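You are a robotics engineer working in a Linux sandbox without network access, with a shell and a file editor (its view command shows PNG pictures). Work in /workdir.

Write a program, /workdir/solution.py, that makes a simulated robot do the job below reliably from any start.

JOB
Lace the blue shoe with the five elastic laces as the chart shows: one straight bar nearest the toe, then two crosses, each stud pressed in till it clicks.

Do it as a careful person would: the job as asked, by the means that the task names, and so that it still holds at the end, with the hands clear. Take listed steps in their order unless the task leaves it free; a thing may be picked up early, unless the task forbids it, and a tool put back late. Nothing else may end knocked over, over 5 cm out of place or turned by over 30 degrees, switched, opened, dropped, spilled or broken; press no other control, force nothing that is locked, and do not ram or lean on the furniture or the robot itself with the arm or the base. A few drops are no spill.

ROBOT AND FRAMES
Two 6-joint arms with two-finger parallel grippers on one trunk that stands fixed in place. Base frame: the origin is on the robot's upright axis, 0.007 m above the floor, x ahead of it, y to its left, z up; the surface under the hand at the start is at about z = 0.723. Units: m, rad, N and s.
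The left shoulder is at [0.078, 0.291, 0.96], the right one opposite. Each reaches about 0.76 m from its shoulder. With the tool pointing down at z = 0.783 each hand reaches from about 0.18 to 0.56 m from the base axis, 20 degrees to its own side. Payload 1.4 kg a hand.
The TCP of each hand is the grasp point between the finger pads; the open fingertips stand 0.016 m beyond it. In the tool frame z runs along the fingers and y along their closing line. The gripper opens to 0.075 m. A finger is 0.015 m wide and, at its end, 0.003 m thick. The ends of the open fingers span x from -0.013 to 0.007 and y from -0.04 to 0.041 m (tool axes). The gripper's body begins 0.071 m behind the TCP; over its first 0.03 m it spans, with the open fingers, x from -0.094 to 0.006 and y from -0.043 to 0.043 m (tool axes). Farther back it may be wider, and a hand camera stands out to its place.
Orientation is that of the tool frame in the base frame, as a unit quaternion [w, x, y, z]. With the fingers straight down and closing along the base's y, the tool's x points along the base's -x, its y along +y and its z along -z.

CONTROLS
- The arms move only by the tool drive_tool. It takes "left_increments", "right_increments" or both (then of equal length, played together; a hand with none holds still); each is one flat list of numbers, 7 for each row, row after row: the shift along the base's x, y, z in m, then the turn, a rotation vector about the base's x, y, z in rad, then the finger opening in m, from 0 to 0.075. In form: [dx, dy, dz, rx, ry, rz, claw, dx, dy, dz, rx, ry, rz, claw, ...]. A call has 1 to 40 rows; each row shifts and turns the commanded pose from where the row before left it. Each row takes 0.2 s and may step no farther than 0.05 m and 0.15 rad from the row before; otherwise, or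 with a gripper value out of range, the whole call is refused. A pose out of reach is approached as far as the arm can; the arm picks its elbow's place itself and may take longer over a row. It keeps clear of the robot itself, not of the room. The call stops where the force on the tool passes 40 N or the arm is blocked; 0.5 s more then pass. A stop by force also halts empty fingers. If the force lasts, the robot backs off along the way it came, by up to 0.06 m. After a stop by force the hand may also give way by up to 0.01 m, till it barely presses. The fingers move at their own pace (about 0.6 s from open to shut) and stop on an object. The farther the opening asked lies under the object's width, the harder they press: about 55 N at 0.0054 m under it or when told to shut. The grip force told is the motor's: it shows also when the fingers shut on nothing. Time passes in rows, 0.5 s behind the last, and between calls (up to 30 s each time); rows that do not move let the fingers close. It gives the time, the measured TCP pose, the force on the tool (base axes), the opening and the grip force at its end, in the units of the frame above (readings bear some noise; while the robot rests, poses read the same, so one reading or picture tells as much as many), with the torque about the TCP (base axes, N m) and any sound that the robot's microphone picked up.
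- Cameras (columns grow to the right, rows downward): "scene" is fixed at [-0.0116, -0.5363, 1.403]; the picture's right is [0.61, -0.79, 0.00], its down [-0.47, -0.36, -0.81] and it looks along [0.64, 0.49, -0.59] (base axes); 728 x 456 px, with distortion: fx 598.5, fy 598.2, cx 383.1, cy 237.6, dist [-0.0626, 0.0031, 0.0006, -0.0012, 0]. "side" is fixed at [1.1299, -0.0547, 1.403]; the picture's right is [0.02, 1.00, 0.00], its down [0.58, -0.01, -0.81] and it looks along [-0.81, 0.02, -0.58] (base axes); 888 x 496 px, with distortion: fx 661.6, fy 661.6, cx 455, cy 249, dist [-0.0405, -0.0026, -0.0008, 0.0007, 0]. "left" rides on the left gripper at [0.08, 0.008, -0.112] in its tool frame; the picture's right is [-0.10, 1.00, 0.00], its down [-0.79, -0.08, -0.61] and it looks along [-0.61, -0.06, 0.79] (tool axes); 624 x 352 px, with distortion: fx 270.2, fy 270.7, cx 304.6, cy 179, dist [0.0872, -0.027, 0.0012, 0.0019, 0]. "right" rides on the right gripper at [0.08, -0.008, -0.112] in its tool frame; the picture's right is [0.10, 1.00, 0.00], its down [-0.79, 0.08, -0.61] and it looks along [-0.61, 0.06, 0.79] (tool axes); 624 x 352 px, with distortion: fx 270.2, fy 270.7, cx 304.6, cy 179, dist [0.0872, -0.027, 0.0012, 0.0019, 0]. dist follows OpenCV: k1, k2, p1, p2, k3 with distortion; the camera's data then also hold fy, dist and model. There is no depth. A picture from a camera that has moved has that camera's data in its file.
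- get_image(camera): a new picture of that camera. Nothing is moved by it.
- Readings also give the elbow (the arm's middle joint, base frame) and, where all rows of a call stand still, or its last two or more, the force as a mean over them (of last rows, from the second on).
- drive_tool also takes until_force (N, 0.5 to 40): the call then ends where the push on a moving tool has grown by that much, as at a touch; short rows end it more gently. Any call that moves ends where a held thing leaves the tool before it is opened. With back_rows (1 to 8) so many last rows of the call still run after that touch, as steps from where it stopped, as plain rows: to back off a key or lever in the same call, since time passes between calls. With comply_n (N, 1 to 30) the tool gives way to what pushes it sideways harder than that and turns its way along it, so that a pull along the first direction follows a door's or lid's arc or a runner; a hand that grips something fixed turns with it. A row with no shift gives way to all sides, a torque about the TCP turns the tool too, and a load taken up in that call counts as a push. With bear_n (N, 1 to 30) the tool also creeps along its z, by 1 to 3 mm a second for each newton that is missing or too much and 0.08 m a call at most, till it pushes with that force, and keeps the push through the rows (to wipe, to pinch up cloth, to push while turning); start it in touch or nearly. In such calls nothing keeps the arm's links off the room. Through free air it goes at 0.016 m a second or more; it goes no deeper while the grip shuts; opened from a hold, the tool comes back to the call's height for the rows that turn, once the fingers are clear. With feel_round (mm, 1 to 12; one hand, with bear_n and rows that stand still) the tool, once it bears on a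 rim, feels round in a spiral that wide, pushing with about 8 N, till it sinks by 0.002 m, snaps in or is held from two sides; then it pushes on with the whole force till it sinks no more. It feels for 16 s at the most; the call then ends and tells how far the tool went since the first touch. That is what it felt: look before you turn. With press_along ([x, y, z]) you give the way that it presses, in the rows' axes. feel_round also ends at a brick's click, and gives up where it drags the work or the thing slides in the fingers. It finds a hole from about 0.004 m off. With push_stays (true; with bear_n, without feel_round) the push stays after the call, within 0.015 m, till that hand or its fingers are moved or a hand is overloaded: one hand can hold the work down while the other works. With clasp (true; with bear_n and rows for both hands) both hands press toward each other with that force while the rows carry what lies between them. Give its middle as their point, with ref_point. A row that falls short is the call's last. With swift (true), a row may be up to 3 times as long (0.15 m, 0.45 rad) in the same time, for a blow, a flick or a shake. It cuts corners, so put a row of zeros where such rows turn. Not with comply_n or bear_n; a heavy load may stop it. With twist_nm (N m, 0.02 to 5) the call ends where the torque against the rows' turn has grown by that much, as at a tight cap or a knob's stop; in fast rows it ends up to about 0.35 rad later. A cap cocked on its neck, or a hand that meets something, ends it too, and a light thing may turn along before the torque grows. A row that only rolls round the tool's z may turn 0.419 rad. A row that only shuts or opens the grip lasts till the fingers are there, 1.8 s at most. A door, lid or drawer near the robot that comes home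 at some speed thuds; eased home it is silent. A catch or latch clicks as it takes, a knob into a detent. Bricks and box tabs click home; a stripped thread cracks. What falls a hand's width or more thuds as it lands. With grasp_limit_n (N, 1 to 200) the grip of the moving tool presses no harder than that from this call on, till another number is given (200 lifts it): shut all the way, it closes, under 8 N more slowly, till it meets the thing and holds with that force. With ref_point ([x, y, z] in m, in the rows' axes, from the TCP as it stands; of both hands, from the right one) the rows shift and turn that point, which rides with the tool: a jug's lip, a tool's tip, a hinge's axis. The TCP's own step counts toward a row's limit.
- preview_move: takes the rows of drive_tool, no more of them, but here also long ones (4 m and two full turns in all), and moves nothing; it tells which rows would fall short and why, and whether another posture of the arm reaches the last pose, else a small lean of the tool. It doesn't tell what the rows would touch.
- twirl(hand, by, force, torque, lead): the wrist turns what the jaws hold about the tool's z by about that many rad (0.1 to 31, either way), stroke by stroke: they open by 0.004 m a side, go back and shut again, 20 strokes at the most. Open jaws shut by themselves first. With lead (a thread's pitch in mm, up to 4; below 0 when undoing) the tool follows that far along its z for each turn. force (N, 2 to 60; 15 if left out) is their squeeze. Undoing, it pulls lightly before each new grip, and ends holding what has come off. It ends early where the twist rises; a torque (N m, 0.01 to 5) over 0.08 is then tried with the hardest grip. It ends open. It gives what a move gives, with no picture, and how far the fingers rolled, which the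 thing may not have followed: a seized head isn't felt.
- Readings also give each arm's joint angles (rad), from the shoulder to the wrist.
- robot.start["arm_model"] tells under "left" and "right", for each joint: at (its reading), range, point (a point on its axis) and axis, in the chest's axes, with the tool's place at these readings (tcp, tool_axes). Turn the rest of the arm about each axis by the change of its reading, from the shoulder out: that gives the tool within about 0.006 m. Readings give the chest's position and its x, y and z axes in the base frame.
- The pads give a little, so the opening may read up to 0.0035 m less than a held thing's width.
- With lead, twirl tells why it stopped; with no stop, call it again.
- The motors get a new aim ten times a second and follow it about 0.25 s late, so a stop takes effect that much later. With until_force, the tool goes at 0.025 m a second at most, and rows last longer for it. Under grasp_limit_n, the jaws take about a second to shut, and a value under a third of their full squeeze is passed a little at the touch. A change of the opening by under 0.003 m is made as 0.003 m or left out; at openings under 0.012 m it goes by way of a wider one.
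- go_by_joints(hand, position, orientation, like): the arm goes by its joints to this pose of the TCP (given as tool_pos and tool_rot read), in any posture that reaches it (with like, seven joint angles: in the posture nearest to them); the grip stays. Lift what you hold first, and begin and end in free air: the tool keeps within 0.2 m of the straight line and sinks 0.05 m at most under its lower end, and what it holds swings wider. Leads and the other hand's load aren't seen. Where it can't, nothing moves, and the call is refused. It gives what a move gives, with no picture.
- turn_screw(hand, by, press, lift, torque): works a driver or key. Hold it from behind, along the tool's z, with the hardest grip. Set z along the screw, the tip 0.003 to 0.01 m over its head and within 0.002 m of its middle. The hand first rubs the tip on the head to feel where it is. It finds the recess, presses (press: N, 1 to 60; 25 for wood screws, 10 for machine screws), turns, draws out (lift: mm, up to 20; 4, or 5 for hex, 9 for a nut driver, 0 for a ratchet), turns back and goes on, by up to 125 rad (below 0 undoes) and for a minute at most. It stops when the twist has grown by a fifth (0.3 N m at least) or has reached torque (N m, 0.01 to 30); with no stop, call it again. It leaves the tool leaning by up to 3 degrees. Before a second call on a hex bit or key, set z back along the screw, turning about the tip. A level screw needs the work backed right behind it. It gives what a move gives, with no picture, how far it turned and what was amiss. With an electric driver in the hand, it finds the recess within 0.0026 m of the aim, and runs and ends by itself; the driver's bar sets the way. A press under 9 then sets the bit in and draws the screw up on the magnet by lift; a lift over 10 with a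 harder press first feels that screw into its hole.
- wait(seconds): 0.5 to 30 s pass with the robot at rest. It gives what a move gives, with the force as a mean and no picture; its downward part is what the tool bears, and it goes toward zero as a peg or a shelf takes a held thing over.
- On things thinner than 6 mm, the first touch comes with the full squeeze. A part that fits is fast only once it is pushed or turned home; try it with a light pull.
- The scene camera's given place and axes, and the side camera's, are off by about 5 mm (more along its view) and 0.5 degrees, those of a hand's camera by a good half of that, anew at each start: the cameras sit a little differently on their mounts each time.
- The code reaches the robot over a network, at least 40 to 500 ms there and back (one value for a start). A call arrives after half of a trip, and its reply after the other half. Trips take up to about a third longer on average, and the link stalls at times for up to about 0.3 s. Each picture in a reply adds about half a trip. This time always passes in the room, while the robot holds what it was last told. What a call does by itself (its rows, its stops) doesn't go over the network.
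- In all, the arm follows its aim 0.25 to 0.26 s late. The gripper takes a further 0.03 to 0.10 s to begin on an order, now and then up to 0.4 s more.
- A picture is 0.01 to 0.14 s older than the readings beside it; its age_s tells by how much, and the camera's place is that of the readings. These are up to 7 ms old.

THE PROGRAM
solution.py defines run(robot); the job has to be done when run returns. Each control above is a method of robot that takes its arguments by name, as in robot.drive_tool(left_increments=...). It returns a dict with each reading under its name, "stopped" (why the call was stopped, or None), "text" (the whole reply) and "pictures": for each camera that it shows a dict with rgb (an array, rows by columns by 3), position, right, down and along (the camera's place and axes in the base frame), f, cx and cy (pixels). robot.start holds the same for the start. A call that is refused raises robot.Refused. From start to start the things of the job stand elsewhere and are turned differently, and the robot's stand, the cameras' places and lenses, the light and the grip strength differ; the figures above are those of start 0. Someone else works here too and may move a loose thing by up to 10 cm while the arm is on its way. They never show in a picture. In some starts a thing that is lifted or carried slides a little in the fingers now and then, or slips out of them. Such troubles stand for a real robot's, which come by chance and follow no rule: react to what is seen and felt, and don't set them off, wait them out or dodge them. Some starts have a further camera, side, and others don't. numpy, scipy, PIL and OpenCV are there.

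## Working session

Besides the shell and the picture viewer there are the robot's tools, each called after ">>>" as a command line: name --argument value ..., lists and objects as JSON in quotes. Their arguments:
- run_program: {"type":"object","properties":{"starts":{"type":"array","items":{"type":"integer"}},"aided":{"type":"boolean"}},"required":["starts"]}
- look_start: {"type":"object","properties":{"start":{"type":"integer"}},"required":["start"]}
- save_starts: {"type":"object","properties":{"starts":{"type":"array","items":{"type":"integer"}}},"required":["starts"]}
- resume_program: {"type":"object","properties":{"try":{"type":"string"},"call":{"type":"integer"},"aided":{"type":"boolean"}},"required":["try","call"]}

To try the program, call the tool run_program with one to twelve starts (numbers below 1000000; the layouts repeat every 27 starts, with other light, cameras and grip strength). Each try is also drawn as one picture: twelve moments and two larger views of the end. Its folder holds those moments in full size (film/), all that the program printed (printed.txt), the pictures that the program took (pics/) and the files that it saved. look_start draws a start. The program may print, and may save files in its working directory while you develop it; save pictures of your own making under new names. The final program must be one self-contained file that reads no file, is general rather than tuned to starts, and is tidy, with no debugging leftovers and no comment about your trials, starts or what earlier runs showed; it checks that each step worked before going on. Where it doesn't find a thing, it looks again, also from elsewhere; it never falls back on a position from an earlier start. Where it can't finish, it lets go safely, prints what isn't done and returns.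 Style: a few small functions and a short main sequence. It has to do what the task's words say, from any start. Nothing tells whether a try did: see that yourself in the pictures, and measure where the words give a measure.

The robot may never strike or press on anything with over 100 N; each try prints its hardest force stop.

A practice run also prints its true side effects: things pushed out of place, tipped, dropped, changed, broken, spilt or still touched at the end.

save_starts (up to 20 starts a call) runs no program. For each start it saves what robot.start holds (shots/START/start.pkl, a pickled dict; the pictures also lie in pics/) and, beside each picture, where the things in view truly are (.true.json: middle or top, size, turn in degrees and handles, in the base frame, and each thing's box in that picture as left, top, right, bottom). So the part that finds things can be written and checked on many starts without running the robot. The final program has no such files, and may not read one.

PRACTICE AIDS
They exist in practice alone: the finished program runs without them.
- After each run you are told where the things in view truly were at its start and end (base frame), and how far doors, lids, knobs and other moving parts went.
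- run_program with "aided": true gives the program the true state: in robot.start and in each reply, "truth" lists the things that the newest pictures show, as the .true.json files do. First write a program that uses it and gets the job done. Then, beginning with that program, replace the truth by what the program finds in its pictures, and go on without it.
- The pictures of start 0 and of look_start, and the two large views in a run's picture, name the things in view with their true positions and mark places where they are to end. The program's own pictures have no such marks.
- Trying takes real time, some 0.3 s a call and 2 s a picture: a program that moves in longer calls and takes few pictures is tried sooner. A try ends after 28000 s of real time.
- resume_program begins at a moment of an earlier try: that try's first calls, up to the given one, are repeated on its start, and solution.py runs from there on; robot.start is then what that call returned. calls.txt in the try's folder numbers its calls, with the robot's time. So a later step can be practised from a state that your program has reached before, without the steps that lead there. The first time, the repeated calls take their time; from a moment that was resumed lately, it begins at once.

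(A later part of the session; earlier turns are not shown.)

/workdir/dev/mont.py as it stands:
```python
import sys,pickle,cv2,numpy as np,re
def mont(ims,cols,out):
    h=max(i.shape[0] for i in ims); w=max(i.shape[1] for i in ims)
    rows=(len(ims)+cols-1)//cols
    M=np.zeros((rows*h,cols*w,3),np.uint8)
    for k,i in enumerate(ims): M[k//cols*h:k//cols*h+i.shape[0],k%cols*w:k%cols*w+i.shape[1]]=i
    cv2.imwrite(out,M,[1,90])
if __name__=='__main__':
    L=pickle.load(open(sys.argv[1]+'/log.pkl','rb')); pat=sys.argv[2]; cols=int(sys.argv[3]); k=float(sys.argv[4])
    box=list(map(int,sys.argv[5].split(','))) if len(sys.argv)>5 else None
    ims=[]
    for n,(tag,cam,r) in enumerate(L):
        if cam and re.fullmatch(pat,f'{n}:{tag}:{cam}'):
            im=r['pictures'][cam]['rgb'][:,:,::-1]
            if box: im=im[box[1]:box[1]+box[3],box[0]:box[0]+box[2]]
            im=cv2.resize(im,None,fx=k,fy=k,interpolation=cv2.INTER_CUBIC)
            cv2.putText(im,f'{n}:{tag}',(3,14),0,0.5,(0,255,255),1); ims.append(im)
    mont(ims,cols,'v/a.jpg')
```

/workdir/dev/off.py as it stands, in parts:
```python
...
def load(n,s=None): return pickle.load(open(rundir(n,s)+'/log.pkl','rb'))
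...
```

```bash
cd /workdir && cat dev/hooks.py dev/mk.sh dev/st.py dev/pr.py dev/b.sh dev/show.py dev/ed.py dev/sum.py
```

```text
# ================================================================ development hooks
import pickle, sys, time, contextlib, traceback
np.set_printoptions(precision=2, suppress=True, linewidth=220)
LOG = []; MOV = []; STATE = {}; OUT = [sys.stdout]; CALLS = [0]; TRUTH = [None]
def note(*a):
    print(*[round(float(x), 3) if isinstance(x, (float, np.floating)) else x for x in a], file=OUT[0], flush=True)
def note_move(arm):
    r = arm.reply
    extra = [l for l in r['text'].split('\n') if not l.startswith(('left_', 'right_', 'chest', 'time')) and 'joints allow' not in l]
    if r.get('truth'): TRUTH[0] = r['truth']
    note(f"  [{CALLS[0]}] {arm.side[0]} t={r['time']} lag", ((arm.command - arm.q) * 1e3).round().astype(int), 'F', r[arm.side + '_force'], 'w', arm.width, r[arm.side + '_gripper_force'], r['stopped'] or '', extra or '')
    MOV.append(dict(call=CALLS[0], side=arm.side, q=arm.q, command=arm.command, t=r['time'], lag=arm.lag.copy(), f=r[arm.side + '_force'], tq=r[arm.side + '_ft_torque']))
def note_view(arm, view):
    LOG[-1].update(tag=sys._getframe(2).f_code.co_name + '<' + sys._getframe(3).f_code.co_name, q=arm.q, tool=(arm.pose.p, arm.pose.R), mount=(arm.mount.p, arm.mount.R), width=arm.width)
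    view.index = len(LOG) - 1
def note_draw(view, stud):
    if hasattr(view, 'index') and LOG: LOG[view.index].setdefault('draw', []).append((view.pose.p, view.pose.R, stud.p, stud.R))
def note_state(job):
    STATE[CALLS[0]] = dump_state(job); note('==== STATE', CALLS[0], 'seated', job.seated)
    if job.regrips > globals().get('MAX_REGRIPS', 5): raise RuntimeError('enough regrips')
def enc(v):
    if isinstance(v, Pose): return ('Pose', v.p, v.R)
    if isinstance(v, Arm): return ('Arm', {k: enc(x) for k, x in vars(v).items() if k in ('offset', 'stand', 'hand', 'lag', 'mount', 'claw', 'command', 'held', 'q', 'glimpses')})
    return copy.deepcopy(v)
def dump_state(job): return {k: enc(v) for k, v in vars(job).items() if k != 'robot'}
def load_state(job, st):
    for k, v in st.items():
        if isinstance(v, tuple) and len(v) and isinstance(v[0], str) and v[0] == 'Arm': load_state(getattr(job, k), v[1])
        else: setattr(job, k, Pose(v[1], v[2]) if isinstance(v, tuple) and len(v) and isinstance(v[0], str) and v[0] == 'Pose' else v)
def note_truth(near, radius=0.03):
    for t in TRUTH[0] or []:
        if 'stud' in t['name'] and norm(np.subtract(t['centre'], near)) < radius: note('   TRUE', t['centre'], 'yaw', t['yaw'], 'tilt', t['tilt'])
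class Spy:
    def __init__(s, robot): s._r = robot; s.start = robot.start; s.Refused = robot.Refused; TRUTH[0] = robot.start.get('truth')
    def __getattr__(s, name):
        def call(**kw):
            try: r = getattr(s._r, name)(**kw)
            except s.Refused as e: note('REFUSED', name, e, str(kw)[:900]); raise
            CALLS[0] += 1
            if r.get('truth'): TRUTH[0] = r['truth']
            if name == 'get_image':
                p = dict(r['pictures'][kw['camera']]); p['rgb'] = cv2.imencode('.png', p['rgb'], [cv2.IMWRITE_PNG_COMPRESSION, 1])[1]
                LOG.append(dict(call=CALLS[0], cam=kw['camera'], pic=p, truth=r.get('truth'), tag=''))
            return r
        return call
_run = run
def run(robot):
    OUT[0] = open('out.txt', 'w')
    try: _run(Spy(robot))
    except Exception: note(traceback.format_exc()); print(traceback.format_exc()[-150:])
    finally: pickle.dump(dict(log=LOG, mov=MOV, state=STATE), open('log.pkl', 'wb'))
def note_resume(job):
    if 'SAVED' in globals():
        load_state(job, SAVED)
        for k in ('find_work', 'survey_holder', 'survey_shoe'): globals()[k] = lambda job: None
        if 'right_tool_pos' in job.robot.start: job.left.read(job.robot.start); job.right.read(job.robot.start)
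def true_stud(near):
    S = [t for t in TRUTH[0] or [] if 'stud' in t['name'] and norm(np.subtract(t['centre'], near)) < 0.02]
    return min(S, key=lambda t: norm(np.subtract(t['centre'], near))) if S else None
def note_stud(stud, frame=None):
    t = true_stud(stud.p)
    if t: note('   ERR true-believed', (t['centre'] - stud(3 * MM * UP)) @ (frame or stud).R * 1e3, 'tilt', t['tilt'], 'vs', round(np.arccos(-stud.z[2]) / DEG))
def note_held(arm, held): note_stud(arm.pose @ held, arm.pose)
TROUBLES = [0]
def note_trouble(job):
    TROUBLES[0] += 1
    note('!!!! TROUBLE', sys.exc_info()[1], '<'.join(f.name for f in traceback.extract_tb(sys.exc_info()[2])[::-1]))
    if TROUBLES[0] > globals().get('MAX_TROUBLES', 5): raise RuntimeError('enough')

def note_loose(views, stud):
    for view in views: note_draw(view, stud)
    note_stud(stud)
#!/bin/bash
cd /workdir; cat src/*.py "$@" dev/hooks.py > solution.py; python -c "import ast;ast.parse(open('solution.py').read())"
# usage: st.py run[:start] call  -> prints python defining SAVED
import sys,pickle,glob,base64
a=sys.argv[1].split(':'); d=glob.glob(f'/workdir/runs/{int(a[0]):03d}_*'+(f'start{a[1]}' if len(a)>1 else ''))[0]
st=pickle.load(open(d+'/log.pkl','rb'))['state'][int(sys.argv[2])]
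print("import base64,pickle\nSAVED=pickle.loads(base64.b64decode(%r))"%base64.b64encode(pickle.dumps(st)))
import sys,glob,re,numpy as np
def nums(l): return [float(x) for x in re.findall(r'-?\d+\.?\d*(?:e[-+]\d+)?',l)]
for r in sys.argv[1:]:
  for d in sorted(glob.glob(f'/workdir/runs/{int(r):03d}_*')):
    row=None; held=None
    for l in list(open(d+'/out.txt'))+['====']:
        if l.startswith('held'): held=nums(l)
        if l.startswith(('aim','====')) and row: print(row+sett+pr+sh); row=None
        if l.startswith('aim'):
            f=re.findall(r'\[(.*?)\]',l); sett=pr=sh=''
            row='%s e%s n%d%s d(%s) th%d z%.0f sc%.1f'%(d.split('start')[-1],l.split()[1],len(nums(f[0])),'*' if float(l.split()[1]) in nums(f[0]) else '',' '.join('%.0f'%x for x in nums(f[1])),np.degrees(np.arctan2(-held[3],held[5])),held[2],held[6])
        if row and l.startswith('settle') and not pr: sett=' s%.1f'%np.linalg.norm(nums(l)[:3])
        if row and l.startswith('pressed'): pr+=' |%.1f %.1f %.1f'%tuple(nums(l)[2:]) if pr.count('|')<4 else '+'
        if row and l.startswith('shoe'): sh=' OK shoe(%.0f %.0f)'%tuple(nums(re.findall(r'\[(.*?)\]',l)[2])[:2])
#!/bin/bash
# brief: b.sh run:start [regex] [width]
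r=$(printf %03d ${1%%:*}); s=''; [[ $1 == *:* ]] && s=start${1##*:}
grep -E "${2:-^====|^!!!!|^loose|best to pick|REGRIP|^holder|stopped|thud|Error}" /workdir/runs/${r}_*$s/out.txt | cut -c1-${3:-150}
# usage: show.py run[:start] idxpattern mode(full|crop|edge|zoom) cols
exec(open('/workdir/dev/off.py').read())
a=sys.argv[1].split(':'); D=load(a[0],a[1] if len(a)>1 else None); mode=sys.argv[3]; cols=int(sys.argv[4])
def want(n,e):
    p=sys.argv[2]
    if re.fullmatch(r'[\d,-]+',p):
        for part in p.split(','):
            lo,_,hi=part.partition('-')
            if int(lo)<=e['call']<=int(hi or lo): return True
        return False
    return re.search(p,e['tag']+':'+e['cam'])
ims=[]
for n,e in enumerate(D['log']):
    if not want(n,e): continue
    v=viewof(e); out=[]
    if mode in('full','zoom','half'):
        k=2 if mode=='zoom' else 1
        im=cv2.resize(v.rgb,None,fx=k,fy=k,interpolation=cv2.INTER_CUBIC).clip(0,255).astype(np.uint8)[:,:,::-1].copy()
        for p,R,sp,sR in e.get('draw',[]):
            pts,w=stud_outline(Pose(sp,sR),p)
            for px in v.at(Pose(p,R)).project(pts.reshape(-1,3))[w.ravel()>0.1]: cv2.circle(im,tuple(((px+0.5)*k).astype(int)),0,(0,255,0),-1)
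        if mode=='zoom': im=im[100:500,400:840].copy()
        if mode=='half': im=cv2.resize(im,None,fx=0.6,fy=0.6,interpolation=cv2.INTER_AREA)
        out=[im]
    else:
        for p,R,sp,sR in e.get('draw',[]):
            if sp.ndim==1: out.append(drawstud(v.at(Pose(p,R)),[Pose(sp,sR)],edges=mode=='edge'))
    for im in out: cv2.putText(im,f"{e['call']}:{e['tag'][:26]}",(3,14),0,0.45,(0,255,255),1); ims.append(im)
mont(ims,cols,sys.argv[5] if len(sys.argv)>5 else 'v/a.jpg'); print(len(ims))
import re
def sub(f,a,b):
    f='/workdir/src/'+f; s=open(f).read(); assert s.count(a)==1,(f,a,s.count(a)); open(f,'w').write(s.replace(a,b))
def func(f,name,new):
    f='/workdir/src/'+f; s=open(f).read()
    if not s.endswith('\n\n\n'): s=s.rstrip('\n')+'\n\n\n'
    m=re.search(r'^def %s\(.*?\n\n\n'%name,s,re.S|re.M); assert m,name
    open(f,'w').write(s[:m.start()]+(new.strip('\n')+'\n\n\n' if new.strip() else '')+s[m.end():])
def meth(f,name,new):
    f='/workdir/src/'+f; s=open(f).read()
    m=re.search(r'^    def %s\(.*?\n\n(?=    def |    @|\n)'%name,s,re.S|re.M); assert m,name
    open(f,'w').write(s[:m.start()]+(new.strip('\n')+'\n\n' if new.strip() else '')+s[m.end():])
# usage: sum.py run -> one line per start
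import sys,glob,re
for d in sorted(glob.glob(f'/workdir/runs/{int(sys.argv[1]):03d}_*'),key=lambda d:int(d.split('start')[-1])):
    out=[]; st=None
    for l in open(d+'/out.txt'):
        if l.startswith('pressed'): st=re.findall(r'-?[\d.]+',l)[:2]; out[-1:]=[out[-1].split('@')[0]+'@'+st[1].rstrip('.')+('r' if float(st[0]) else '')]
        if l.startswith('aim'): out.append(l.split()[1]+('' if 'home True' in l else 's')+('(%.1f)'%c if (c:=float(l.split('cost')[1].split()[0]))>1.5 else ''))
        if l.startswith('!!!!'): out.append('!['+l[13:].strip()[:60]+']')
        for k in('thud','left the tool','REFUSED','Error'):
            if k in l: out.append('<'+k+'>')
        if l.startswith('  [') and re.search(r'\] w \S+ \S+ [a-z]',l): out.append('<stop:'+re.search(r'\] w \S+ \S+ (.{0,20})',l)[1]+'>')
    print(d.split('_')[-1],' '.join(out))
```

```bash
cd /workdir && python dev/sum.py 34; python dev/sum.py 37; python dev/pr.py 34 37 | cut -c1-190
```

```text
start2 ![the right hand holds no stud check_held<close_on<hand_over<a] 5@36r <stop:stopped in row 10 (r> 5@24 0@24 ![the right hand holds no stud check_held<close_on<hand_over<a] 7@24 1s(1.5) 1@24 6@24 2@24 ![the right hand holds no stud check_held<close_on<hand_over<a] 9@31 3s(1.6) 3@31 ![the stud is not where it was refind<close_on<hand_over<advan] 8@36r 4s 4@24
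start31 ![the right hand holds no stud check_held<close_on<hand_over<a] ![the right hand holds no stud check_held<close_on<hand_over<a] 0@14 5s 5@24 2@24 6s(1.6) 6@24 ![the right hand holds no stud check_held<close_on<hand_over<a] 1@24 7@31 4@24 8s 8@24 3@24 9s 9@37
start33 0@24 5@31 5@24 2@24 6@24 1@24 ![the right hand holds no stud check_held<close_on<take_loose<] ![the right hand holds no stud check_held<close_on<take_loose<] ![the right hand holds no stud check_held<close_on<take_loose<] ![the right hand holds no stud check_held<close_on<take_loose<] ![the right hand holds no stud check_held<close_on<take_loose<] ![the right hand holds no stud check_held<close_on<take_loose<] <Error> <Error>
start34 5@24 0@36r 0@36r 0@24 7@24 1s(1.7) 1@24 6@24 2@24 9@14 3@31 8@24 ![the right hand holds no stud check_held<close_on<take_loose<] <stop:stopped in row 1 (ri> ![the right hand holds no stud check_held<close_on<take_loose<] ![the loose stud cannot be made out find_loose<take_from_shoe<] ![the loose stud cannot be made out find_loose<take_from_shoe<] ![the loose stud cannot be made out find_loose<take_from_shoe<] ![the loose stud cannot be made out find_loose<take_from_shoe<] <Error> <Error>
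start35 0@24 5@24 ![the stud is not where it was refind<close_on<hand_over<advan] 2@14 6@24 1@24 7@24 4@31 8@31 ![the laces in the holder cannot be made out check_holder<take] ![the laces in the holder cannot be made out check_holder<take] ![the laces in the holder cannot be made out check_holder<take] ![the laces in the holder cannot be made out check_holder<take] ![the laces in the holder cannot be made out check_holder<take] <Error> <Error>
start36 5@24 0@24 7@24 1@24 6@24 2@31 9@24 3s 3@31 8@24 ![the right hand holds no stud check_held<close_on<take_loose<] 4s(2.4) 4@31
start37 0@24 5@31 <REFUSED> 2@24 6@31 1@36r ![the right hand holds no stud check_held<close_on<take_loose<] ![the right hand holds no stud check_held<close_on<take_loose<] ![the loose stud cannot be made out find_loose<take_from_shoe<] ![the loose stud cannot be made out find_loose<take_from_shoe<] ![the loose stud cannot be made out find_loose<take_from_shoe<] ![the loose stud cannot be made out find_loose<take_from_shoe<] <Error> <Error>
start40 5@24 0@24 7@24 1@24 6@24 2s 2@14 9@37 9@24 ![the right hand cannot reach there move<lift<seat<advance<lac] 9@14 9@24 ![the right hand cannot reach there move<lift<seat<advance<lac] 9@14 9@31 ![the right hand cannot reach there move<lift<seat<advance<lac] 9@31 9@37 ![the right hand cannot reach there move<lift<seat<advance<lac] 9@14 9@31 ![the right hand cannot reach there move<lift<seat<advance<lac] 9@31 9@31 ![the right hand cannot reach there move<lift<seat<advance<lac] <Error> <Error>
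start40 5@24 0@36r 0@36r 0@24 7@31 1s(1.8) 1@24 6@24 ![something is in the way of the right hand settle<close_on<ta] 2s 2@16 9@31 ![the shoe cannot be made out check_shoe<seat<advance<lace] ![the loose stud cannot be made out find_loose<take_dropped<ad] ![there is no room to take hold of the stud best_of<choose_gra] ![there is no room to take hold of the stud best_of<choose_gra] ![the loose stud cannot be made out find_loose<take_dropped<ad] <Error> <Error>
2 e5 n6* d(-0 0 0) th0 z16 sc0.1 s0.6 |1.2 0.4 -2.6 |1.8 0.4 -1.3 |3.3 -0.2 0.1 |7.8 0.9 5.3+++
2 e5 n4 d(2 -1 1) th0 z16 sc0.3 s0.9 |0.6 0.6 2.3 |1.4 1.1 6.0 OK shoe(4 -1)
2 e0 n1* d(0 -1 -0) th-19 z15 sc0.5 s0.7 |-0.0 -0.9 2.3 |-0.2 -1.9 6.7 OK shoe(0 -0)
2 e7 n2 d(1 0 0) th0 z16 sc0.2 s1.5 |-0.6 1.8 -0.4 |0.7 1.9 4.8 OK shoe(-0 -0)
2 e1 n3 d(1 -0 -0) th60 z14 sc0.4 s4.6
2 e1 n1 d(0 -0 0) th0 z15 sc0.3 s1.4 |-0.9 0.0 0.7 |-0.4 -1.2 5.0 OK shoe(0 0)
2 e6 n1 d(0 0 0) th0 z16 sc0.3 s1.5 |-0.6 1.1 0.4 |0.2 2.1 4.0 OK shoe(0 0)
2 e2 n2* d(0 -0 -0) th-19 z16 sc0.5 s1.3 |0.9 -1.2 1.7 |0.9 -1.8 5.8 OK shoe(0 0)
2 e9 n1* d(1 0 -0) th5 z16 sc0.3 s1.2 |-0.9 1.4 -0.6 |-1.2 1.5 3.1 |-1.2 2.1 6.0 OK shoe(1 -0)
2 e3 n0 d(0 0 0) th65 z14 sc0.3 s3.0
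2 e3 n1* d(-0 0 -1) th-5 z16 sc0.3 s0.8 |-1.7 -1.2 1.3 |-2.6 -1.7 3.5 |-2.5 -1.8 5.4 OK shoe(-1 0)
2 e8 n0 d(0 0 0) th0 z16 sc0.3 s1.1 |-0.1 0.4 1.4 |0.3 0.5 4.5 |0.5 0.8 6.3 |1.0 0.8 7.6+ OK shoe(1 1)
2 e4 n1* d(-0 0 -1) th-35 z16 sc0.5 s1.9
2 e4 n0 d(0 0 0) th0 z15 sc0.3 s1.0 |-1.4 -1.9 0.4 |-2.2 -2.8 4.2 OK shoe(-1 -0)
31 e0 n5* d(-0 0 0) th-5 z16 sc0.3 s1.3 |-0.2 -1.4 0.3 OK shoe(-0 -0)
31 e5 n4 d(0 -0 0) th55 z15 sc0.3 s4.2
31 e5 n4 d(1 -0 1) th19 z16 sc0.2 s1.3 |0.3 -0.6 0.3 |-0.5 -0.8 4.7 OK shoe(0 1)
31 e2 n4* d(-0 -0 1) th-4 z16 sc0.3 s1.3 |-0.7 -3.2 -0.5 |0.0 -3.3 1.7 OK shoe(0 0)
31 e6 n4 d(1 -0 1) th60 z15 sc0.3 s3.6
31 e6 n3 d(-1 -0 -0) th0 z16 sc0.4 s1.1 |-0.0 2.2 0.4 |0.4 2.0 4.4 OK shoe(-2 -1)
31 e1 n2* d(0 0 -0) th0 z15 sc0.4 s1.7 |-0.2 -2.1 -2.2 |0.1 -2.1 0.2 OK shoe(0 -0)
31 e7 n0 d(0 0 0) th-30 z15 sc0.4 s1.8 |1.7 1.2 0.4 |2.7 2.1 2.5 |4.1 3.6 4.8 OK shoe(0 -0)
31 e4 n1 d(0 -0 -0) th0 z17 sc0.4 s1.4 |0.4 -0.1 0.3 |-0.9 -1.7 3.8 OK shoe(1 1)
31 e8 n0 d(0 0 0) th-45 z16 sc0.4 s1.9
31 e8 n1* d(0 1 -1) th0 z16 sc0.4 s1.3 |0.6 0.3 -1.1 |0.8 1.3 2.9 OK shoe(-2 2)
31 e3 n0 d(0 0 0) th-5 z16 sc0.4 s1.0 |0.1 -0.4 -0.4 |0.2 -1.3 4.4 OK shoe(0 0)
31 e9 n0 d(0 0 0) th29 z18 sc0.3 s3.8
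31 e9 n0 d(0 0 0) th5 z16 sc0.3 s0.7 |-0.3 -1.7 1.5 |-0.9 -1.3 3.8 |-1.6 -1.0 5.1 |-1.9 0.9 8.6 OK shoe(2 -1)
33 e0 n4* d(-0 -0 1) th-5 z16 sc0.4 s1.2 |0.0 -0.8 -0.9 |0.3 -1.5 1.4 OK shoe(1 0)
33 e5 n0 d(0 0 0) th-34 z17 sc0.5 s5.1 |-2.2 4.0 -0.4 |-2.8 8.2 2.9 |-3.2 11.1 5.2
33 e5 n2* d(1 -1 1) th-34 z16 sc0.5 s1.4 |-0.9 -0.1 1.3 |-0.7 2.8 5.8 OK shoe(3 -1)
33 e2 n1* d(-0 0 0) th-4 z17 sc0.4 s1.8 |1.3 -1.2 -3.1 |2.2 -1.4 0.2 OK shoe(-0 0)
33 e6 n0 d(0 0 0) th-39 z15 sc0.4 s1.9 |-1.0 3.5 0.5 |-2.1 6.2 5.3 OK shoe(0 -0)
33 e1 n0 d(0 0 0) th-9 z17 sc0.4 s2.2 |-0.6 -3.4 -2.7 |0.1 -4.2 1.5 OK shoe(0 -0)
34 e5 n7* d(-0 0 -0) th4 z16 sc0.3 s2.0 |0.3 -0.3 -2.1 |0.8 -0.1 1.8 OK shoe(0 0)
34 e0 n2* d(0 -0 -0) th-24 z16 sc0.4 s2.8 |-0.8 3.4 -3.3 |-1.1 0.5 -0.5 |-1.0 -1.0 0.7 |-1.1 -1.3 2.3++++
34 e0 n1* d(0 -1 1) th-24 z15 sc0.3 s2.7 |-0.3 3.6 2.1 |-0.3 2.0 4.5 |-0.4 -1.6 7.6 |-0.5 -2.3 8.1++
34 e0 n6 d(-4 -3 2) th0 z15 sc0.4 s1.8 |0.5 -3.2 0.4 |-0.1 -3.5 3.3 OK shoe(-6 -3)
34 e7 n3* d(-0 0 -0) th4 z17 sc0.3 s1.2 |-0.2 -0.6 -1.2 |0.6 -0.8 1.8 OK shoe(0 1)
34 e1 n3 d(0 -0 0) th55 z14 sc0.3 s4.7
34 e1 n2 d(0 -0 1) th5 z17 sc0.3 s1.4 |-0.7 -1.1 -0.3 |-0.3 -0.8 3.2 OK shoe(0 -1)
34 e6 n0 d(0 0 0) th0 z16 sc0.3 s2.4 |-1.2 0.4 -2.2 |-0.7 0.5 1.2 OK shoe(0 1)
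34 e2 n0 d(0 0 0) th-29 z16 sc0.5 s1.4 |0.8 -1.1 0.4 |2.1 -2.5 5.4 OK shoe(-0 -0)
34 e9 n1 d(-0 -0 0) th5 z16 sc0.3 s4.8 |-1.9 3.2 -0.9 OK shoe(-0 1)
34 e3 n0 d(0 0 0) th-35 z17 sc0.4 s2.2 |-1.4 -0.1 0.6 |-1.8 -2.2 3.5 |-3.2 -4.4 7.1 OK shoe(1 -0)
34 e8 n0 d(0 0 0) th4 z17 sc0.3 s1.9 |-0.3 -0.3 -1.4 |0.3 0.0 2.4 OK shoe(-0 0)
35 e0 n5 d(0 -0 0) th0 z17 sc0.3 s0.7 |-0.1 -1.0 -1.1 |0.5 -1.7 3.5 OK shoe(-0 0)
35 e5 n2* d(0 -0 -0) th-19 z16 sc0.4 s1.0 |0.2 2.0 1.3 |0.1 2.8 4.9 OK shoe(0 -0)
35 e2 n4* d(0 0 0) th-5 z17 sc0.4 s1.1 |-0.8 -2.4 1.9 OK shoe(0 0)
35 e6 n0 d(0 0 0) th-19 z16 sc0.4 s1.4 |-0.7 0.5 0.1 |-0.1 1.8 4.9 OK shoe(0 -0)
35 e1 n1 d(0 1 1) th-5 z16 sc0.4 s0.8 |-0.1 -1.5 -0.1 |0.3 -2.0 4.3 OK shoe(0 1)
35 e7 n0 d(0 0 0) th-34 z18 sc0.4 s2.5 |1.1 1.4 1.5 |2.2 4.4 6.9 OK shoe(1 -1)
35 e4 n2* d(-0 0 0) th0 z16 sc0.3 s2.0 |-0.7 -3.1 2.0 |-0.7 -3.0 5.1 |-0.3 -3.2 8.0 OK shoe(1 1)
35 e8 n0 d(0 0 0) th-19 z17 sc0.4 s1.4 |-1.0 2.2 0.3 |-1.8 3.2 3.8 |-2.2 3.7 6.5 OK shoe(-0 -0)
36 e5 n6* d(0 0 1) th0 z17 sc0.3 s1.0 |0.1 1.5 -0.2 |1.0 1.8 4.5 OK shoe(0 -0)
36 e0 n3* d(0 1 0) th-19 z17 sc0.3 s2.8 |-0.2 -1.9 -0.3 |-0.7 -3.0 4.1 OK shoe(-0 1)
36 e7 n3* d(-0 0 0) th0 z16 sc0.3 s1.3 |0.8 1.3 -0.2 |2.0 1.6 4.1 OK shoe(1 -0)
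36 e1 n2* d(-0 1 0) th-9 z17 sc0.3 s1.1 |-0.7 0.2 0.4 |-0.3 -0.8 3.7 OK shoe(0 1)
36 e6 n2 d(0 -1 1) th0 z17 sc0.3 s1.3 |0.7 1.0 -0.1 |1.1 1.6 4.5 OK shoe(0 -1)
36 e2 n0 d(0 0 0) th-29 z18 sc0.4 s2.2 |1.1 -2.0 1.7 |2.3 -4.0 3.5 |3.2 -7.3 7.8 OK shoe(0 0)
36 e9 n1 d(-1 0 -1) th4 z15 sc0.3 s3.0 |-2.4 1.4 -1.8 |-2.6 3.2 4.2 OK shoe(1 -1)
36 e3 n1 d(0 1 1) th-49 z14 sc0.4 s5.3
36 e3 n1 d(-0 -0 -0) th9 z15 sc0.2 s2.3 |0.7 -2.1 2.1 |-0.3 -2.8 4.8 |-0.6 -2.8 7.4 OK shoe(-0 1)
36 e8 n0 d(0 0 0) th5 z16 sc0.3 s1.3 |-0.6 1.6 -0.3 |0.7 2.1 3.9 OK shoe(0 -1)
36 e4 n0 d(0 0 0) th-75 z16 sc0.4 s2.4
36 e4 n1* d(1 -0 1) th-9 z17 sc0.3 s0.9 |0.1 -0.8 2.8 |-0.7 -2.3 6.2 |-2.7 -5.4 11.2 OK shoe(1 1)
37 e0 n3 d(0 0 0) th0 z16 sc0.3 s0.3 |-0.3 -1.6 -0.8 |0.3 -2.5 3.5 OK shoe(-0 0)
37 e5 n1 d(-0 -1 1) th-19 z15 sc0.4 s2.0 |-0.8 1.4 0.8 |-0.1 2.1 3.2 |-0.3 2.8 6.8 OK shoe(0 -1)
37 e2 n4* d(1 0 1) th0 z16 sc0.3 s1.2 |0.7 -2.8 -0.6 |1.5 -3.1 3.8 OK shoe(0 1)
37 e6 n1 d(-0 -1 1) th-15 z16 sc0.3 s1.8 |-1.3 1.7 0.5 |-0.9 2.9 3.6 |-0.9 3.6 5.8 OK shoe(1 -1)
37 e1 n0 d(0 0 0) th-5 z16 sc0.3 s1.5 |0.1 -0.8 -4.1 |-0.3 -1.6 -2.5 |-0.2 -2.1 -1.0 |-1.1 -4.1 1.5++++ OK shoe(9 4)
40 e5 n4* d(-0 -0 0) th0 z16 sc0.3 s1.7 |-0.2 1.6 -1.4 |0.1 2.0 3.1 OK shoe(1 -0)
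40 e0 n2* d(-0 0 -0) th-24 z18 sc0.5 s0.8 |0.3 -1.4 0.7 |0.4 -2.6 4.3 OK shoe(-1 0)
40 e7 n2 d(-0 0 -0) th0 z16 sc0.3 s1.5 |0.2 1.8 -1.3 |1.4 1.5 2.7 OK shoe(0 -0)
40 e1 n1* d(-0 -0 -0) th-15 z16 sc0.4 s2.8 |0.0 -0.6 1.2 |-0.4 -1.4 4.9 OK shoe(1 0)
40 e6 n2 d(0 -0 0) th0 z17 sc0.3 s1.6 |-0.3 1.5 0.5 |0.2 2.0 4.2 OK shoe(0 -0)
40 e2 n3* d(-0 0 -0) th-39 z19 sc0.4 s1.8
40 e2 n0 d(0 0 0) th0 z15 sc0.3 s3.2 |0.9 -3.4 0.9 OK shoe(-3 -2)
40 e9 n1 d(-0 0 -0) th0 z16 sc0.3 s2.3 |-2.5 3.8 -0.5 |-3.2 5.4 3.4 |-3.4 6.3 5.4 |-4.3 8.6 8.1
40 e9 n1 d(1 -0 1) th0 z16 sc-0.1 s5.9 |-2.1 4.9 2.4 |-5.6 8.3 3.9
40 e9 n0 d(0 0 0) th0 z16 sc-0.1 s3.4 |6.2 -6.8 0.3
40 e9 n0 d(0 0 0) th0 z16 sc-0.1 s3.6 |3.1 -2.9 -2.7 |19.5 -24.6 19.0
40 e9 n0 d(0 0 0) th0 z15 sc-0.0 s8.9 |7.3 -11.5 -1.8
40 e9 n0 d(0 0 0) th0 z14 sc-0.1 s4.7 |2.2 -3.7 -2.6 |2.5 -3.6 -0.1 |19.3 -25.7 19.5
40 e9 n0 d(0 0 0) th0 z14 sc0.1 s1.7 |2.0 -2.0 -2.0 |2.1 -2.1 0.3 |18.5 -24.0 19.0
40 e9 n0 d(0 0 0) th0 z14 sc0.2 s1.3 |0.9 -4.2 -0.6 |2.4 -8.1 4.5 |2.3 -7.7 6.9 |3.5 -5.6 11.8
40 e9 n0 d(0 0 0) th0 z13 sc0.3 s3.7 |1.9 -13.0 2.9
40 e9 n0 d(0 0 0) th0 z13 sc0.3 s1.4 |1.8 -5.7 3.1 |2.5 -7.8 6.7 |3.4 -7.3 9.8
40 e9 n0 d(0 0 0) th0 z13 sc0.3 s1.1 |2.2 -5.7 4.0 |2.2 -6.5 7.0 |2.4 -7.3 8.8
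40 e9 n0 d(0 0 0) th0 z13 sc0.3 s3.2 |2.0 -6.9 4.8 |2.3 -7.7 7.8 |2.4 -7.1 10.1
40 e5 n4* d(-0 -0 -0) th0 z17 sc0.2 s1.4 |0.1 0.3 0.8 |0.4 0.4 5.1 OK shoe(0 0)
40 e0 n1* d(0 2 0) th-19 z17 sc0.4 s0.9 |0.3 -1.0 0.7 |0.1 -1.7 1.5 |0.0 -4.5 4.5 |-0.4 -6.0 5.8++++ OK shoe(2 1)
40 e0 n1* d(0 -1 0) th-29 z15 sc0.4 s0.6 |-0.1 -1.2 0.5 |0.2 -2.7 1.7 |0.0 -7.3 5.9 |0.5 -8.2 7.1+++ OK shoe(0 1)
40 e0 n2* d(0 -0 0) th-9 z15 sc0.3 s1.0 |-0.6 -0.6 1.4 |0.2 -0.9 4.8 OK shoe(0 -0)
40 e7 n3* d(-0 0 -0) th5 z16 sc0.3 s1.6 |0.8 -0.1 1.7 |1.7 -0.5 3.6 |2.1 0.1 6.8 OK shoe(0 0)
40 e1 n4 d(0 0 0) th45 z15 sc0.4 s0.7 OK shoe(0 -0)
40 e1 n2* d(0 0 0) th0 z16 sc0.3 s0.1 |-0.3 -0.2 1.5 |-0.2 -0.7 5.3 OK shoe(-0 -0)
40 e6 n3* d(0 0 -0) th0 z16 sc0.3 s0.3 |0.1 0.6 1.8 |-0.3 0.9 5.5 OK shoe(-0 0)
40 e2 n0 d(0 0 0) th-50 z18 sc0.5 s1.1 OK shoe(0 0)
40 e2 n1* d(-1 -2 -1) th0 z16 sc0.3 s0.6 |0.2 -0.3 2.9 OK shoe(-2 -3)
40 e9 n1 d(-0 0 -0) th0 z18 sc0.3 s0.9 |0.4 1.7 3.1 |-1.5 6.1 8.0 |-2.3 7.9 10.4
```

```bash
cd /workdir && awk '/==== STATE 533/,/==== STATE 5[6-9][0-9]/' runs/037_start40/out.txt | cut -c1-170 | head -90
```

```text
==== STATE 533 seated [5, 0, 7, 1, 6, 2]
lay [ inf 0.21 0.3  0.4  0.5 ]
   best for the right hand to get there 0.008
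  [534] r t=1214.1 lag [-11  28 -27  22  18  13] F [-11.2, 3.9, -4.6] w 0.01 48.7  
  [535] r t=1215.1 lag [ -9  29 -28  22  18  14] F [-10.2, 2.1, -5.0] w 0.01 48.3  
  [536] r t=1217.7 lag [ -5  26  15 -21  15  14] F [0.5, -0.6, 3.8] w 0.01 48.3  
   best for the right hand to get there 0.031
  [537] r t=1222.5 lag [ 8 27  3 11 26 14] F [3.4, 0.0, 2.8] w 0.01 48.4  
held [ 2.94  0.   17.88] [-0.  0.  1.] 0.276 moved 0.4
   ERR true-believed [-4.03  1.88  1.76] tilt 49 vs 48
aim 9 [8] [-0.46  0.34 -0.34] cost 0.262 home True turn [0. 0. 0.]
  [539] r t=1224.3 lag [-10 -40  18 -20  23 -15] F [11.9, 5.6, 0.1] w 0.01 47.9  
settle [3.25 1.22 1.86] [ 0.88  9.72 -3.75  0.18 -3.58  1.3 ]
  [540] r t=1225.9 lag [ -5 -28  -7  -1  25  -8] F [8.6, 3.5, -0.6] w 0.01 48.0  
settle [ 3.54 -2.15  1.07] [ 1.25 -6.58 22.46 -8.62 -3.64 -5.74]
  [541] r t=1227.5 lag [-10  34 -35  23  24  11] F [-8.1, -2.1, -1.0] w 0.01 48.1  
settle [-0.17 -0.7  -0.53] [-0.22 -6.91  9.4  -4.99 -1.68  1.74]
  [542] r t=1230.5 lag [-26  35   9 -33  25 -14] F [0.9, 2.5, 3.8] w 0.01 48.9  
entered [-0.34 -0.04  0.02] -2.136
  [543] r t=1232.8 lag [-44  70  21 -59 -18  17] F [-2.2, 6.0, 10.9] w 0.01 48.5  
pressed [ 0. 16.] [0.43 1.68 3.11]
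  [544] r t=1235.0 lag [-64  94  31 -86 -20  23] F [-12.6, 7.7, 15.0] w 0.01 48.8  
pressed [ 0. 24.] [-1.47  6.14  7.96]
  [545] r t=1237.3 lag [ -82  115   52 -119  -24   30] F [-5.9, 11.9, 19.9] w 0.01 48.6  
pressed [ 0. 31.] [-2.3   7.91 10.45]
  [546] r t=1238.8 lag [-8  7  3 -7  4  2] F [-0.9, 1.3, 1.6] w 0.01 47.6  
   TRUE [0.54, -0.346, 0.854] yaw -174.0 tilt 83
held [ 2.09  0.   17.35] [-0.  0.  1.] -0.096 moved -1.0
   ERR true-believed [-6.74  0.43 -0.76] tilt 83 vs 48
  [548] r t=1241.6 lag [ -6 -39 -41  24  16  -2] F [0.8, 0.1, -6.1] w 0.01 48.6  
  [549] r t=1244.2 lag [  8 -27 -22   9  23   8] F [-0.8, -1.4, -4.8] w 0.01 48.4  
  [550] r t=1246.8 lag [  8 -30  12  11  13  12] F [8.3, 2.7, 2.0] w 0.01 48.2  
   best to take hold of the stud 0.343
meeting 32.403 [ 0.85 -0.53 -0.05]
   best for the right hand to get there 0.058
  [551] r t=1261.5 lag [  7  26  12 -18 -22 -18] F [0.2, -0.2, 3.8] w 0.01 48.3  
  [552] r t=1265.6 lag [ 10  25  11 -16  15   7] F [-0.4, -1.4, 4.0] w 0.01 48.0  
  [553] r t=1267.0 lag [ 11  26  11 -16  16   7] F [-0.4, -0.9, 0.2] w 0.015 0.1  
  [555] r t=1270.4 lag [  2 -29  12  20   0   2] F [4.6, 4.5, -4.8] w 0.015 0.0  
   best to look 0.088
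   best for the right hand to get there 0.004
  [556] r t=1275.9 lag [-10  33 -33  21  14  13] F [-9.6, 2.1, -1.9] w 0.075 0.0  
refind [0.75 0.45 0.22] -0.26
refind [2.24 1.41 0.56] -0.06
refind [-2.73  1.53 -0.1 ] 0.197
refind [ 1.98 -0.63 -0.51] 0.119
refind [-2.23  4.84  1.28] -0.03
refind [-0.74 -0.26  0.07] 0.303
refind [0.75 0.45 0.22] -0.26
refind [2.24 1.41 0.56] -0.06
refind [-2.73  1.53 -0.1 ] 0.197
refind [ 1.98 -0.63 -0.51] 0.119
refind [-2.23  4.84  1.28] -0.03
refind [-0.74 -0.26  0.07] 0.303
   best to look 0.011
   best for the right hand to get there 0.003
  [558] r t=1278.5 lag [  8 -37  18 -18  14  14] F [9.5, -2.6, 0.5] w 0.075 0.0  
refind [-0.5   1.92  0.57] -0.16
refind [2.24 0.68 0.4 ] -0.038
refind [-0.74  1.5   0.09] 0.321
refind [ 1.24  0.29 -0.11] 0.111
refind [-1.24  4.64  1.02] -0.034
refind [ 0.   -0.5  -0.04] 0.393
refind [-4.25  3.93  0.77] 0.66
refind [-0.75 -0.74 -0.11] 0.404
refind [ 1.   -4.5  -0.11] -0.077
refind [0.49 0.76 0.02] 0.005
refind [-2.94  1.2   0.7 ] 0.475
refind [ 2.95 -0.5  -0.55] 0.581
   best to look 0.133
   best for the right hand to get there 0.018
  [561] r t=1287.7 lag [ -9  23 -15  17 -19  13] F [-4.6, 1.9, -0.1] w 0.075 0.1  
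refind [0.74 2.61 0.88] 0.194
refind [-0.25  3.2   0.58] 0.021
refind [-2.23 -3.46 -0.62] 0.528
refind [-1.5   0.91  0.41] -0.323
refind [-3.99  1.61  0.77] -0.118
refind [-2.24  0.45  0.33] -0.363
refind [-0.74  4.34  1.18] 0.185
refind [-4.44  0.39 -0.68] 0.131
refind [-1.48  0.52 -0.17] 0.627
refind [-0.75  3.06  1.1 ] -0.26
refind [-3.49  1.64  0.67] -0.036
refind [-3.73  0.69  0.45] -0.039
   best to look 0.038
   best for the right hand to get there 0.02
  [564] r t=1296.1 lag [ 11 -35  13 -14  21 -11] F [10.6, -0.7, 1.0] w 0.075 0.0  
refind [-2.99  1.73  0.34] 0.226
refind [-3.98  2.03  0.08] 0.027
refind [-3.72 -2.67 -0.8 ] 0.51
```

```bash
cd /workdir && cat dev/off.py | head -60; python - <<'E'
import pickle
D=pickle.load(open('/workdir/runs/037_start40/log.pkl','rb'))
for e in D['log']:
    if e['call'] in (532,538,547,557):
        print(e['call'],e['tag'])
        for t in e['truth']:
            print('   ',str(t)[:230])
E
```

```text
import sys,json,glob,re
sys.path.insert(0,'/workdir/dev')
def run(r): pass
for _f in sorted(glob.glob('/workdir/src/*.py')): exec(compile(open(_f).read(),_f,'exec'))
exec(open('/workdir/dev/hooks.py').read())
from mont import mont
def start(s): return pickle.load(open(f'/workdir/shots/{s}/start.pkl','rb'))
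class Fake:
    def __init__(s,n): s.start=start(n)
def rundir(n,s=None): return glob.glob(f'/workdir/runs/{int(n):03d}_*'+(f'start{s}' if s is not None else ''))[0]
def load(n,s=None): return pickle.load(open(rundir(n,s)+'/log.pkl','rb'))
ARMS={k:Arm(Fake(0),k) for k in('left','right')}
def viewof(e):
    p=dict(e['pic']); p['rgb']=cv2.imdecode(p['rgb'],1); v=View(p)
    if 'q' in e: v.q=e['q']; v.tool=Pose(*e['tool']) if 'tool' in e else Pose(*e.get('lean',()))@ARMS[e['cam']].forward(e['q']+e['offset'])@Pose(e.get('shift',np.zeros(3))); v.pose=v.tool@Pose(*e['mount']); v.width=e['width']
    return v
def drawstud(view,studs,reach=0.022,k=6,edges=False,at=None):
    at=studs[0].p if at is None else at
    half=int(reach/view.pixel_size(at)); c=view.project(at).round()-half; k=300/(2*half+1) if k is None or k==6 else k
    im=cv2.resize(cv2.getRectSubPix(view.rgb,(2*half+1,)*2,tuple(c+half)),None,fx=k,fy=k,interpolation=cv2.INTER_CUBIC).clip(0,255).astype(np.uint8)[:,:,::-1].copy()
    if edges:
        P=Patch(view,at,(half-0.5)*view.pixel_size(at)); m=cv2.resize(P.to_edge,im.shape[:2])<P.size*0.22; im[m]=(255,255,255)
    for s,col in zip(studs,[(0,255,0),(255,0,255),(255,255,0)]):
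        pts,w=stud_outline(s,view.pose.p)
        for p,ww in zip((view.project(pts)-c+0.5)*k-0.5,w):
            if ww>0.1: cv2.circle(im,tuple((p*8).astype(int)),10,col,-1,cv2.LINE_AA,3)
    return im
def jobof(D,call,s):
    job=Job(Fake(s%27 if s>26 else s)); load_state(job,D['state'][call]); return job
def gname(g): 
    th=np.arctan2(-g.z[0],g.z[2]); R=turn(LEFT*th)@g.R; return 'phi %d th %d'%(round(np.arctan2(R[1,0],R[0,0])/DEG),round(th/DEG))
538 aim<insert
    {'name': 'orange elastic lace', 'centre': [0.472, -0.359, 0.83], 'corners': [[0.471, -0.378, 0.831], [0.477, -0.339, 0.831], [0.477, -0.339, 0.831], [0.471, -0.378, 0.831]], 'top_z': 0.834}
    {'name': 'lace stud', 'centre': [0.468, -0.38, 0.83], 'size': [0.012, 0.012, 0.016], 'yaw': -54.0, 'tilt': 27, 'foot_top_z': [0.819, 0.841]}
    {'name': 'lace stud', 'centre': [0.479, -0.336, 0.83], 'size': [0.012, 0.012, 0.016], 'yaw': 165.0, 'tilt': 27, 'foot_top_z': [0.819, 0.84]}
    {'name': 'orange elastic lace', 'centre': [0.497, -0.362, 0.839], 'corners': [[0.506, -0.345, 0.847], [0.506, -0.345, 0.847], [0.484, -0.381, 0.839], [0.484, -0.381, 0.839]], 'top_z': 0.847}
    {'name': 'lace stud', 'centre': [0.483, -0.384, 0.838], 'size': [0.012, 0.012, 0.016], 'yaw': -36.0, 'tilt': 31, 'foot_top_z': [0.826, 0.849]}
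    {'name': 'lace stud', 'centre': [0.509, -0.343, 0.846], 'size': [0.012, 0.012, 0.016], 'yaw': 141.0, 'tilt': 37, 'foot_top_z': [0.835, 0.857]}
    {'name': 'orange elastic lace', 'centre': [0.497, -0.365, 0.839], 'corners': [[0.497, -0.384, 0.847], [0.493, -0.342, 0.839], [0.493, -0.342, 0.839], [0.497, -0.384, 0.847]], 'top_z': 0.847}
    {'name': 'lace stud', 'centre': [0.498, -0.387, 0.846], 'size': [0.012, 0.012, 0.016], 'yaw': 15.0, 'tilt': 33, 'foot_top_z': [0.836, 0.857]}
    {'name': 'lace stud', 'centre': [0.494, -0.339, 0.837], 'size': [0.012, 0.012, 0.016], 'yaw': -170.0, 'tilt': 33, 'foot_top_z': [0.826, 0.849]}
    {'name': 'orange elastic lace', 'centre': [0.527, -0.367, 0.863], 'corners': [[0.525, -0.393, 0.858], [0.534, -0.342, 0.866], [0.53, -0.345, 0.868], [0.525, -0.393, 0.858]], 'top_z': 0.868}
    {'name': 'lace stud', 'centre': [0.525, -0.397, 0.857], 'size': [0.012, 0.012, 0.016], 'yaw': -1.0, 'tilt': 21, 'foot_top_z': [0.847, 0.868]}
    {'name': 'lace stud', 'centre': [0.537, -0.341, 0.864], 'size': [0.012, 0.012, 0.016], 'yaw': 146.0, 'tilt': 49, 'foot_top_z': [0.853, 0.876]}
    {'name': 'orange elastic lace', 'centre': [0.629, -0.024, 0.752], 'corners': [[0.655, -0.032, 0.752], [0.602, -0.017, 0.752], [0.602, -0.017, 0.752], [0.655, -0.032, 0.752]], 'top_z': 0.752}
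    {'name': 'lace stud', 'centre': [0.599, -0.016, 0.752], 'size': [0.012, 0.012, 0.016], 'yaw': -106.0, 'tilt': 0, 'foot_top_z': [0.743, 0.76]}
    {'name': 'lace stud', 'centre': [0.658, -0.033, 0.752], 'size': [0.012, 0.012, 0.016], 'yaw': 74.0, 'tilt': 0, 'foot_top_z': [0.743, 0.76]}
    {'name': 'blue shoe tongue', 'centre': [0.52, -0.369, 0.835], 'moves': 'turns', 'axis': [-0.23, -0.97, 0.0], 'pivot': [0.467, -0.356, 0.814], 'now': -6.7, 'shut_open': [-43.0, 0.0]}
547 check_held<seat
    {'name': 'orange elastic lace', 'centre': [0.472, -0.36, 0.83], 'corners': [[0.471, -0.378, 0.831], [0.478, -0.339, 0.831], [0.478, -0.339, 0.831], [0.471, -0.378, 0.831]], 'top_z': 0.834}
    {'name': 'lace stud', 'centre': [0.469, -0.38, 0.83], 'size': [0.012, 0.012, 0.016], 'yaw': -54.0, 'tilt': 27, 'foot_top_z': [0.819, 0.841]}
    {'name': 'lace stud', 'centre': [0.479, -0.336, 0.83], 'size': [0.012, 0.012, 0.016], 'yaw': 165.0, 'tilt': 27, 'foot_top_z': [0.819, 0.84]}
    {'name': 'orange elastic lace', 'centre': [0.497, -0.362, 0.839], 'corners': [[0.506, -0.345, 0.847], [0.506, -0.345, 0.847], [0.485, -0.381, 0.839], [0.485, -0.381, 0.839]], 'top_z': 0.847}
    {'name': 'lace stud', 'centre': [0.483, -0.384, 0.838], 'size': [0.012, 0.012, 0.016], 'yaw': -36.0, 'tilt': 31, 'foot_top_z': [0.826, 0.849]}
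    {'name': 'lace stud', 'centre': [0.509, -0.343, 0.846], 'size': [0.012, 0.012, 0.016], 'yaw': 141.0, 'tilt': 37, 'foot_top_z': [0.835, 0.857]}
    {'name': 'orange elastic lace', 'centre': [0.497, -0.365, 0.839], 'corners': [[0.497, -0.384, 0.847], [0.494, -0.342, 0.839], [0.494, -0.342, 0.839], [0.497, -0.384, 0.847]], 'top_z': 0.847}
    {'name': 'lace stud', 'centre': [0.498, -0.387, 0.846], 'size': [0.012, 0.012, 0.016], 'yaw': 15.0, 'tilt': 34, 'foot_top_z': [0.836, 0.857]}
    {'name': 'lace stud', 'centre': [0.494, -0.34, 0.837], 'size': [0.012, 0.012, 0.016], 'yaw': -170.0, 'tilt': 33, 'foot_top_z': [0.826, 0.849]}
    {'name': 'orange elastic lace', 'centre': [0.525, -0.369, 0.857], 'corners': [[0.537, -0.347, 0.856], [0.537, -0.347, 0.856], [0.515, -0.394, 0.854], [0.515, -0.394, 0.854]], 'top_z': 0.859}
    {'name': 'lace stud', 'centre': [0.514, -0.398, 0.853], 'size': [0.012, 0.012, 0.016], 'yaw': -26.0, 'tilt': 38, 'foot_top_z': [0.841, 0.864]}
    {'name': 'lace stud', 'centre': [0.54, -0.346, 0.854], 'size': [0.012, 0.012, 0.016], 'yaw': -174.0, 'tilt': 83, 'foot_top_z': [0.845, 0.863]}
    {'name': 'orange elastic lace', 'centre': [0.629, -0.024, 0.752], 'corners': [[0.655, -0.032, 0.752], [0.602, -0.017, 0.752], [0.602, -0.017, 0.752], [0.655, -0.032, 0.752]], 'top_z': 0.752}
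    {'name': 'lace stud', 'centre': [0.599, -0.016, 0.752], 'size': [0.012, 0.012, 0.016], 'yaw': -106.0, 'tilt': 0, 'foot_top_z': [0.743, 0.76]}
    {'name': 'lace stud', 'centre': [0.658, -0.033, 0.752], 'size': [0.012, 0.012, 0.016], 'yaw': 74.0, 'tilt': 0, 'foot_top_z': [0.743, 0.76]}
    {'name': 'blue shoe tongue', 'centre': [0.52, -0.369, 0.835], 'moves': 'turns', 'axis': [-0.23, -0.97, 0.0], 'pivot': [0.467, -0.357, 0.814], 'now': -6.7, 'shut_open': [-43.0, 0.0]}
557 peek<check_shoe
    {'name': 'orange elastic lace', 'centre': [0.478, -0.342, 0.84], 'corners': [[0.48, -0.357, 0.839], [0.483, -0.322, 0.846], [0.483, -0.322, 0.846], [0.476, -0.36, 0.836]], 'top_z': 0.846}
    {'name': 'lace stud', 'centre': [0.474, -0.362, 0.834], 'size': [0.012, 0.012, 0.016], 'yaw': -55.0, 'tilt': 36, 'foot_top_z': [0.824, 0.845]}
    {'name': 'lace stud', 'centre': [0.484, -0.319, 0.846], 'size': [0.012, 0.012, 0.016], 'yaw': 159.0, 'tilt': 25, 'foot_top_z': [0.835, 0.856]}
    {'name': 'orange elastic lace', 'centre': [0.501, -0.347, 0.849], 'corners': [[0.51, -0.332, 0.862], [0.51, -0.332, 0.862], [0.49, -0.365, 0.845], [0.49, -0.365, 0.845]], 'top_z': 0.862}
    {'name': 'lace stud', 'centre': [0.489, -0.367, 0.842], 'size': [0.012, 0.012, 0.016], 'yaw': -40.0, 'tilt': 41, 'foot_top_z': [0.831, 0.853]}
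    {'name': 'lace stud', 'centre': [0.512, -0.33, 0.862], 'size': [0.012, 0.012, 0.016], 'yaw': 133.0, 'tilt': 30, 'foot_top_z': [0.852, 0.873]}
    {'name': 'orange elastic lace', 'centre': [0.502, -0.349, 0.85], 'corners': [[0.501, -0.37, 0.852], [0.498, -0.328, 0.855], [0.498, -0.328, 0.855], [0.501, -0.37, 0.852]], 'top_z': 0.856}
    {'name': 'lace stud', 'centre': [0.503, -0.373, 0.851], 'size': [0.012, 0.012, 0.016], 'yaw': 5.0, 'tilt': 46, 'foot_top_z': [0.84, 0.862]}
    {'name': 'lace stud', 'centre': [0.498, -0.324, 0.854], 'size': [0.012, 0.012, 0.016], 'yaw': -175.0, 'tilt': 29, 'foot_top_z': [0.843, 0.865]}
    {'name': 'orange elastic lace', 'centre': [0.408, -0.001, 0.751], 'corners': [[0.429, -0.003, 0.744], [0.429, -0.003, 0.744], [0.385, 0.002, 0.744], [0.387, 0.0, 0.748]], 'top_z': 0.756}
    {'name': 'lace stud', 'centre': [0.43, -0.002, 0.741], 'size': [0.012, 0.012, 0.016], 'yaw': 32.0, 'tilt': 90, 'foot_top_z': [0.733, 0.748]}
    {'name': 'lace stud', 'centre': [0.385, 0.004, 0.741], 'size': [0.012, 0.012, 0.016], 'yaw': -55.0, 'tilt': 90, 'foot_top_z': [0.733, 0.749]}
    {'name': 'orange elastic lace', 'centre': [0.629, -0.024, 0.752], 'corners': [[0.655, -0.032, 0.752], [0.602, -0.017, 0.752], [0.602, -0.017, 0.752], [0.655, -0.032, 0.752]], 'top_z': 0.752}
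    {'name': 'lace stud', 'centre': [0.599, -0.016, 0.752], 'size': [0.012, 0.012, 0.016], 'yaw': -106.0, 'tilt': 0, 'foot_top_z': [0.743, 0.76]}
    {'name': 'lace stud', 'centre': [0.658, -0.033, 0.752], 'size': [0.012, 0.012, 0.016], 'yaw': 74.0, 'tilt': 0, 'foot_top_z': [0.743, 0.76]}
    {'name': 'blue shoe tongue', 'centre': [0.525, -0.352, 0.846], 'moves': 'turns', 'axis': [-0.21, -0.94, -0.26], 'pivot': [0.474, -0.335, 0.825], 'now': -7.8, 'shut_open': [-43.0, 0.0]}
```

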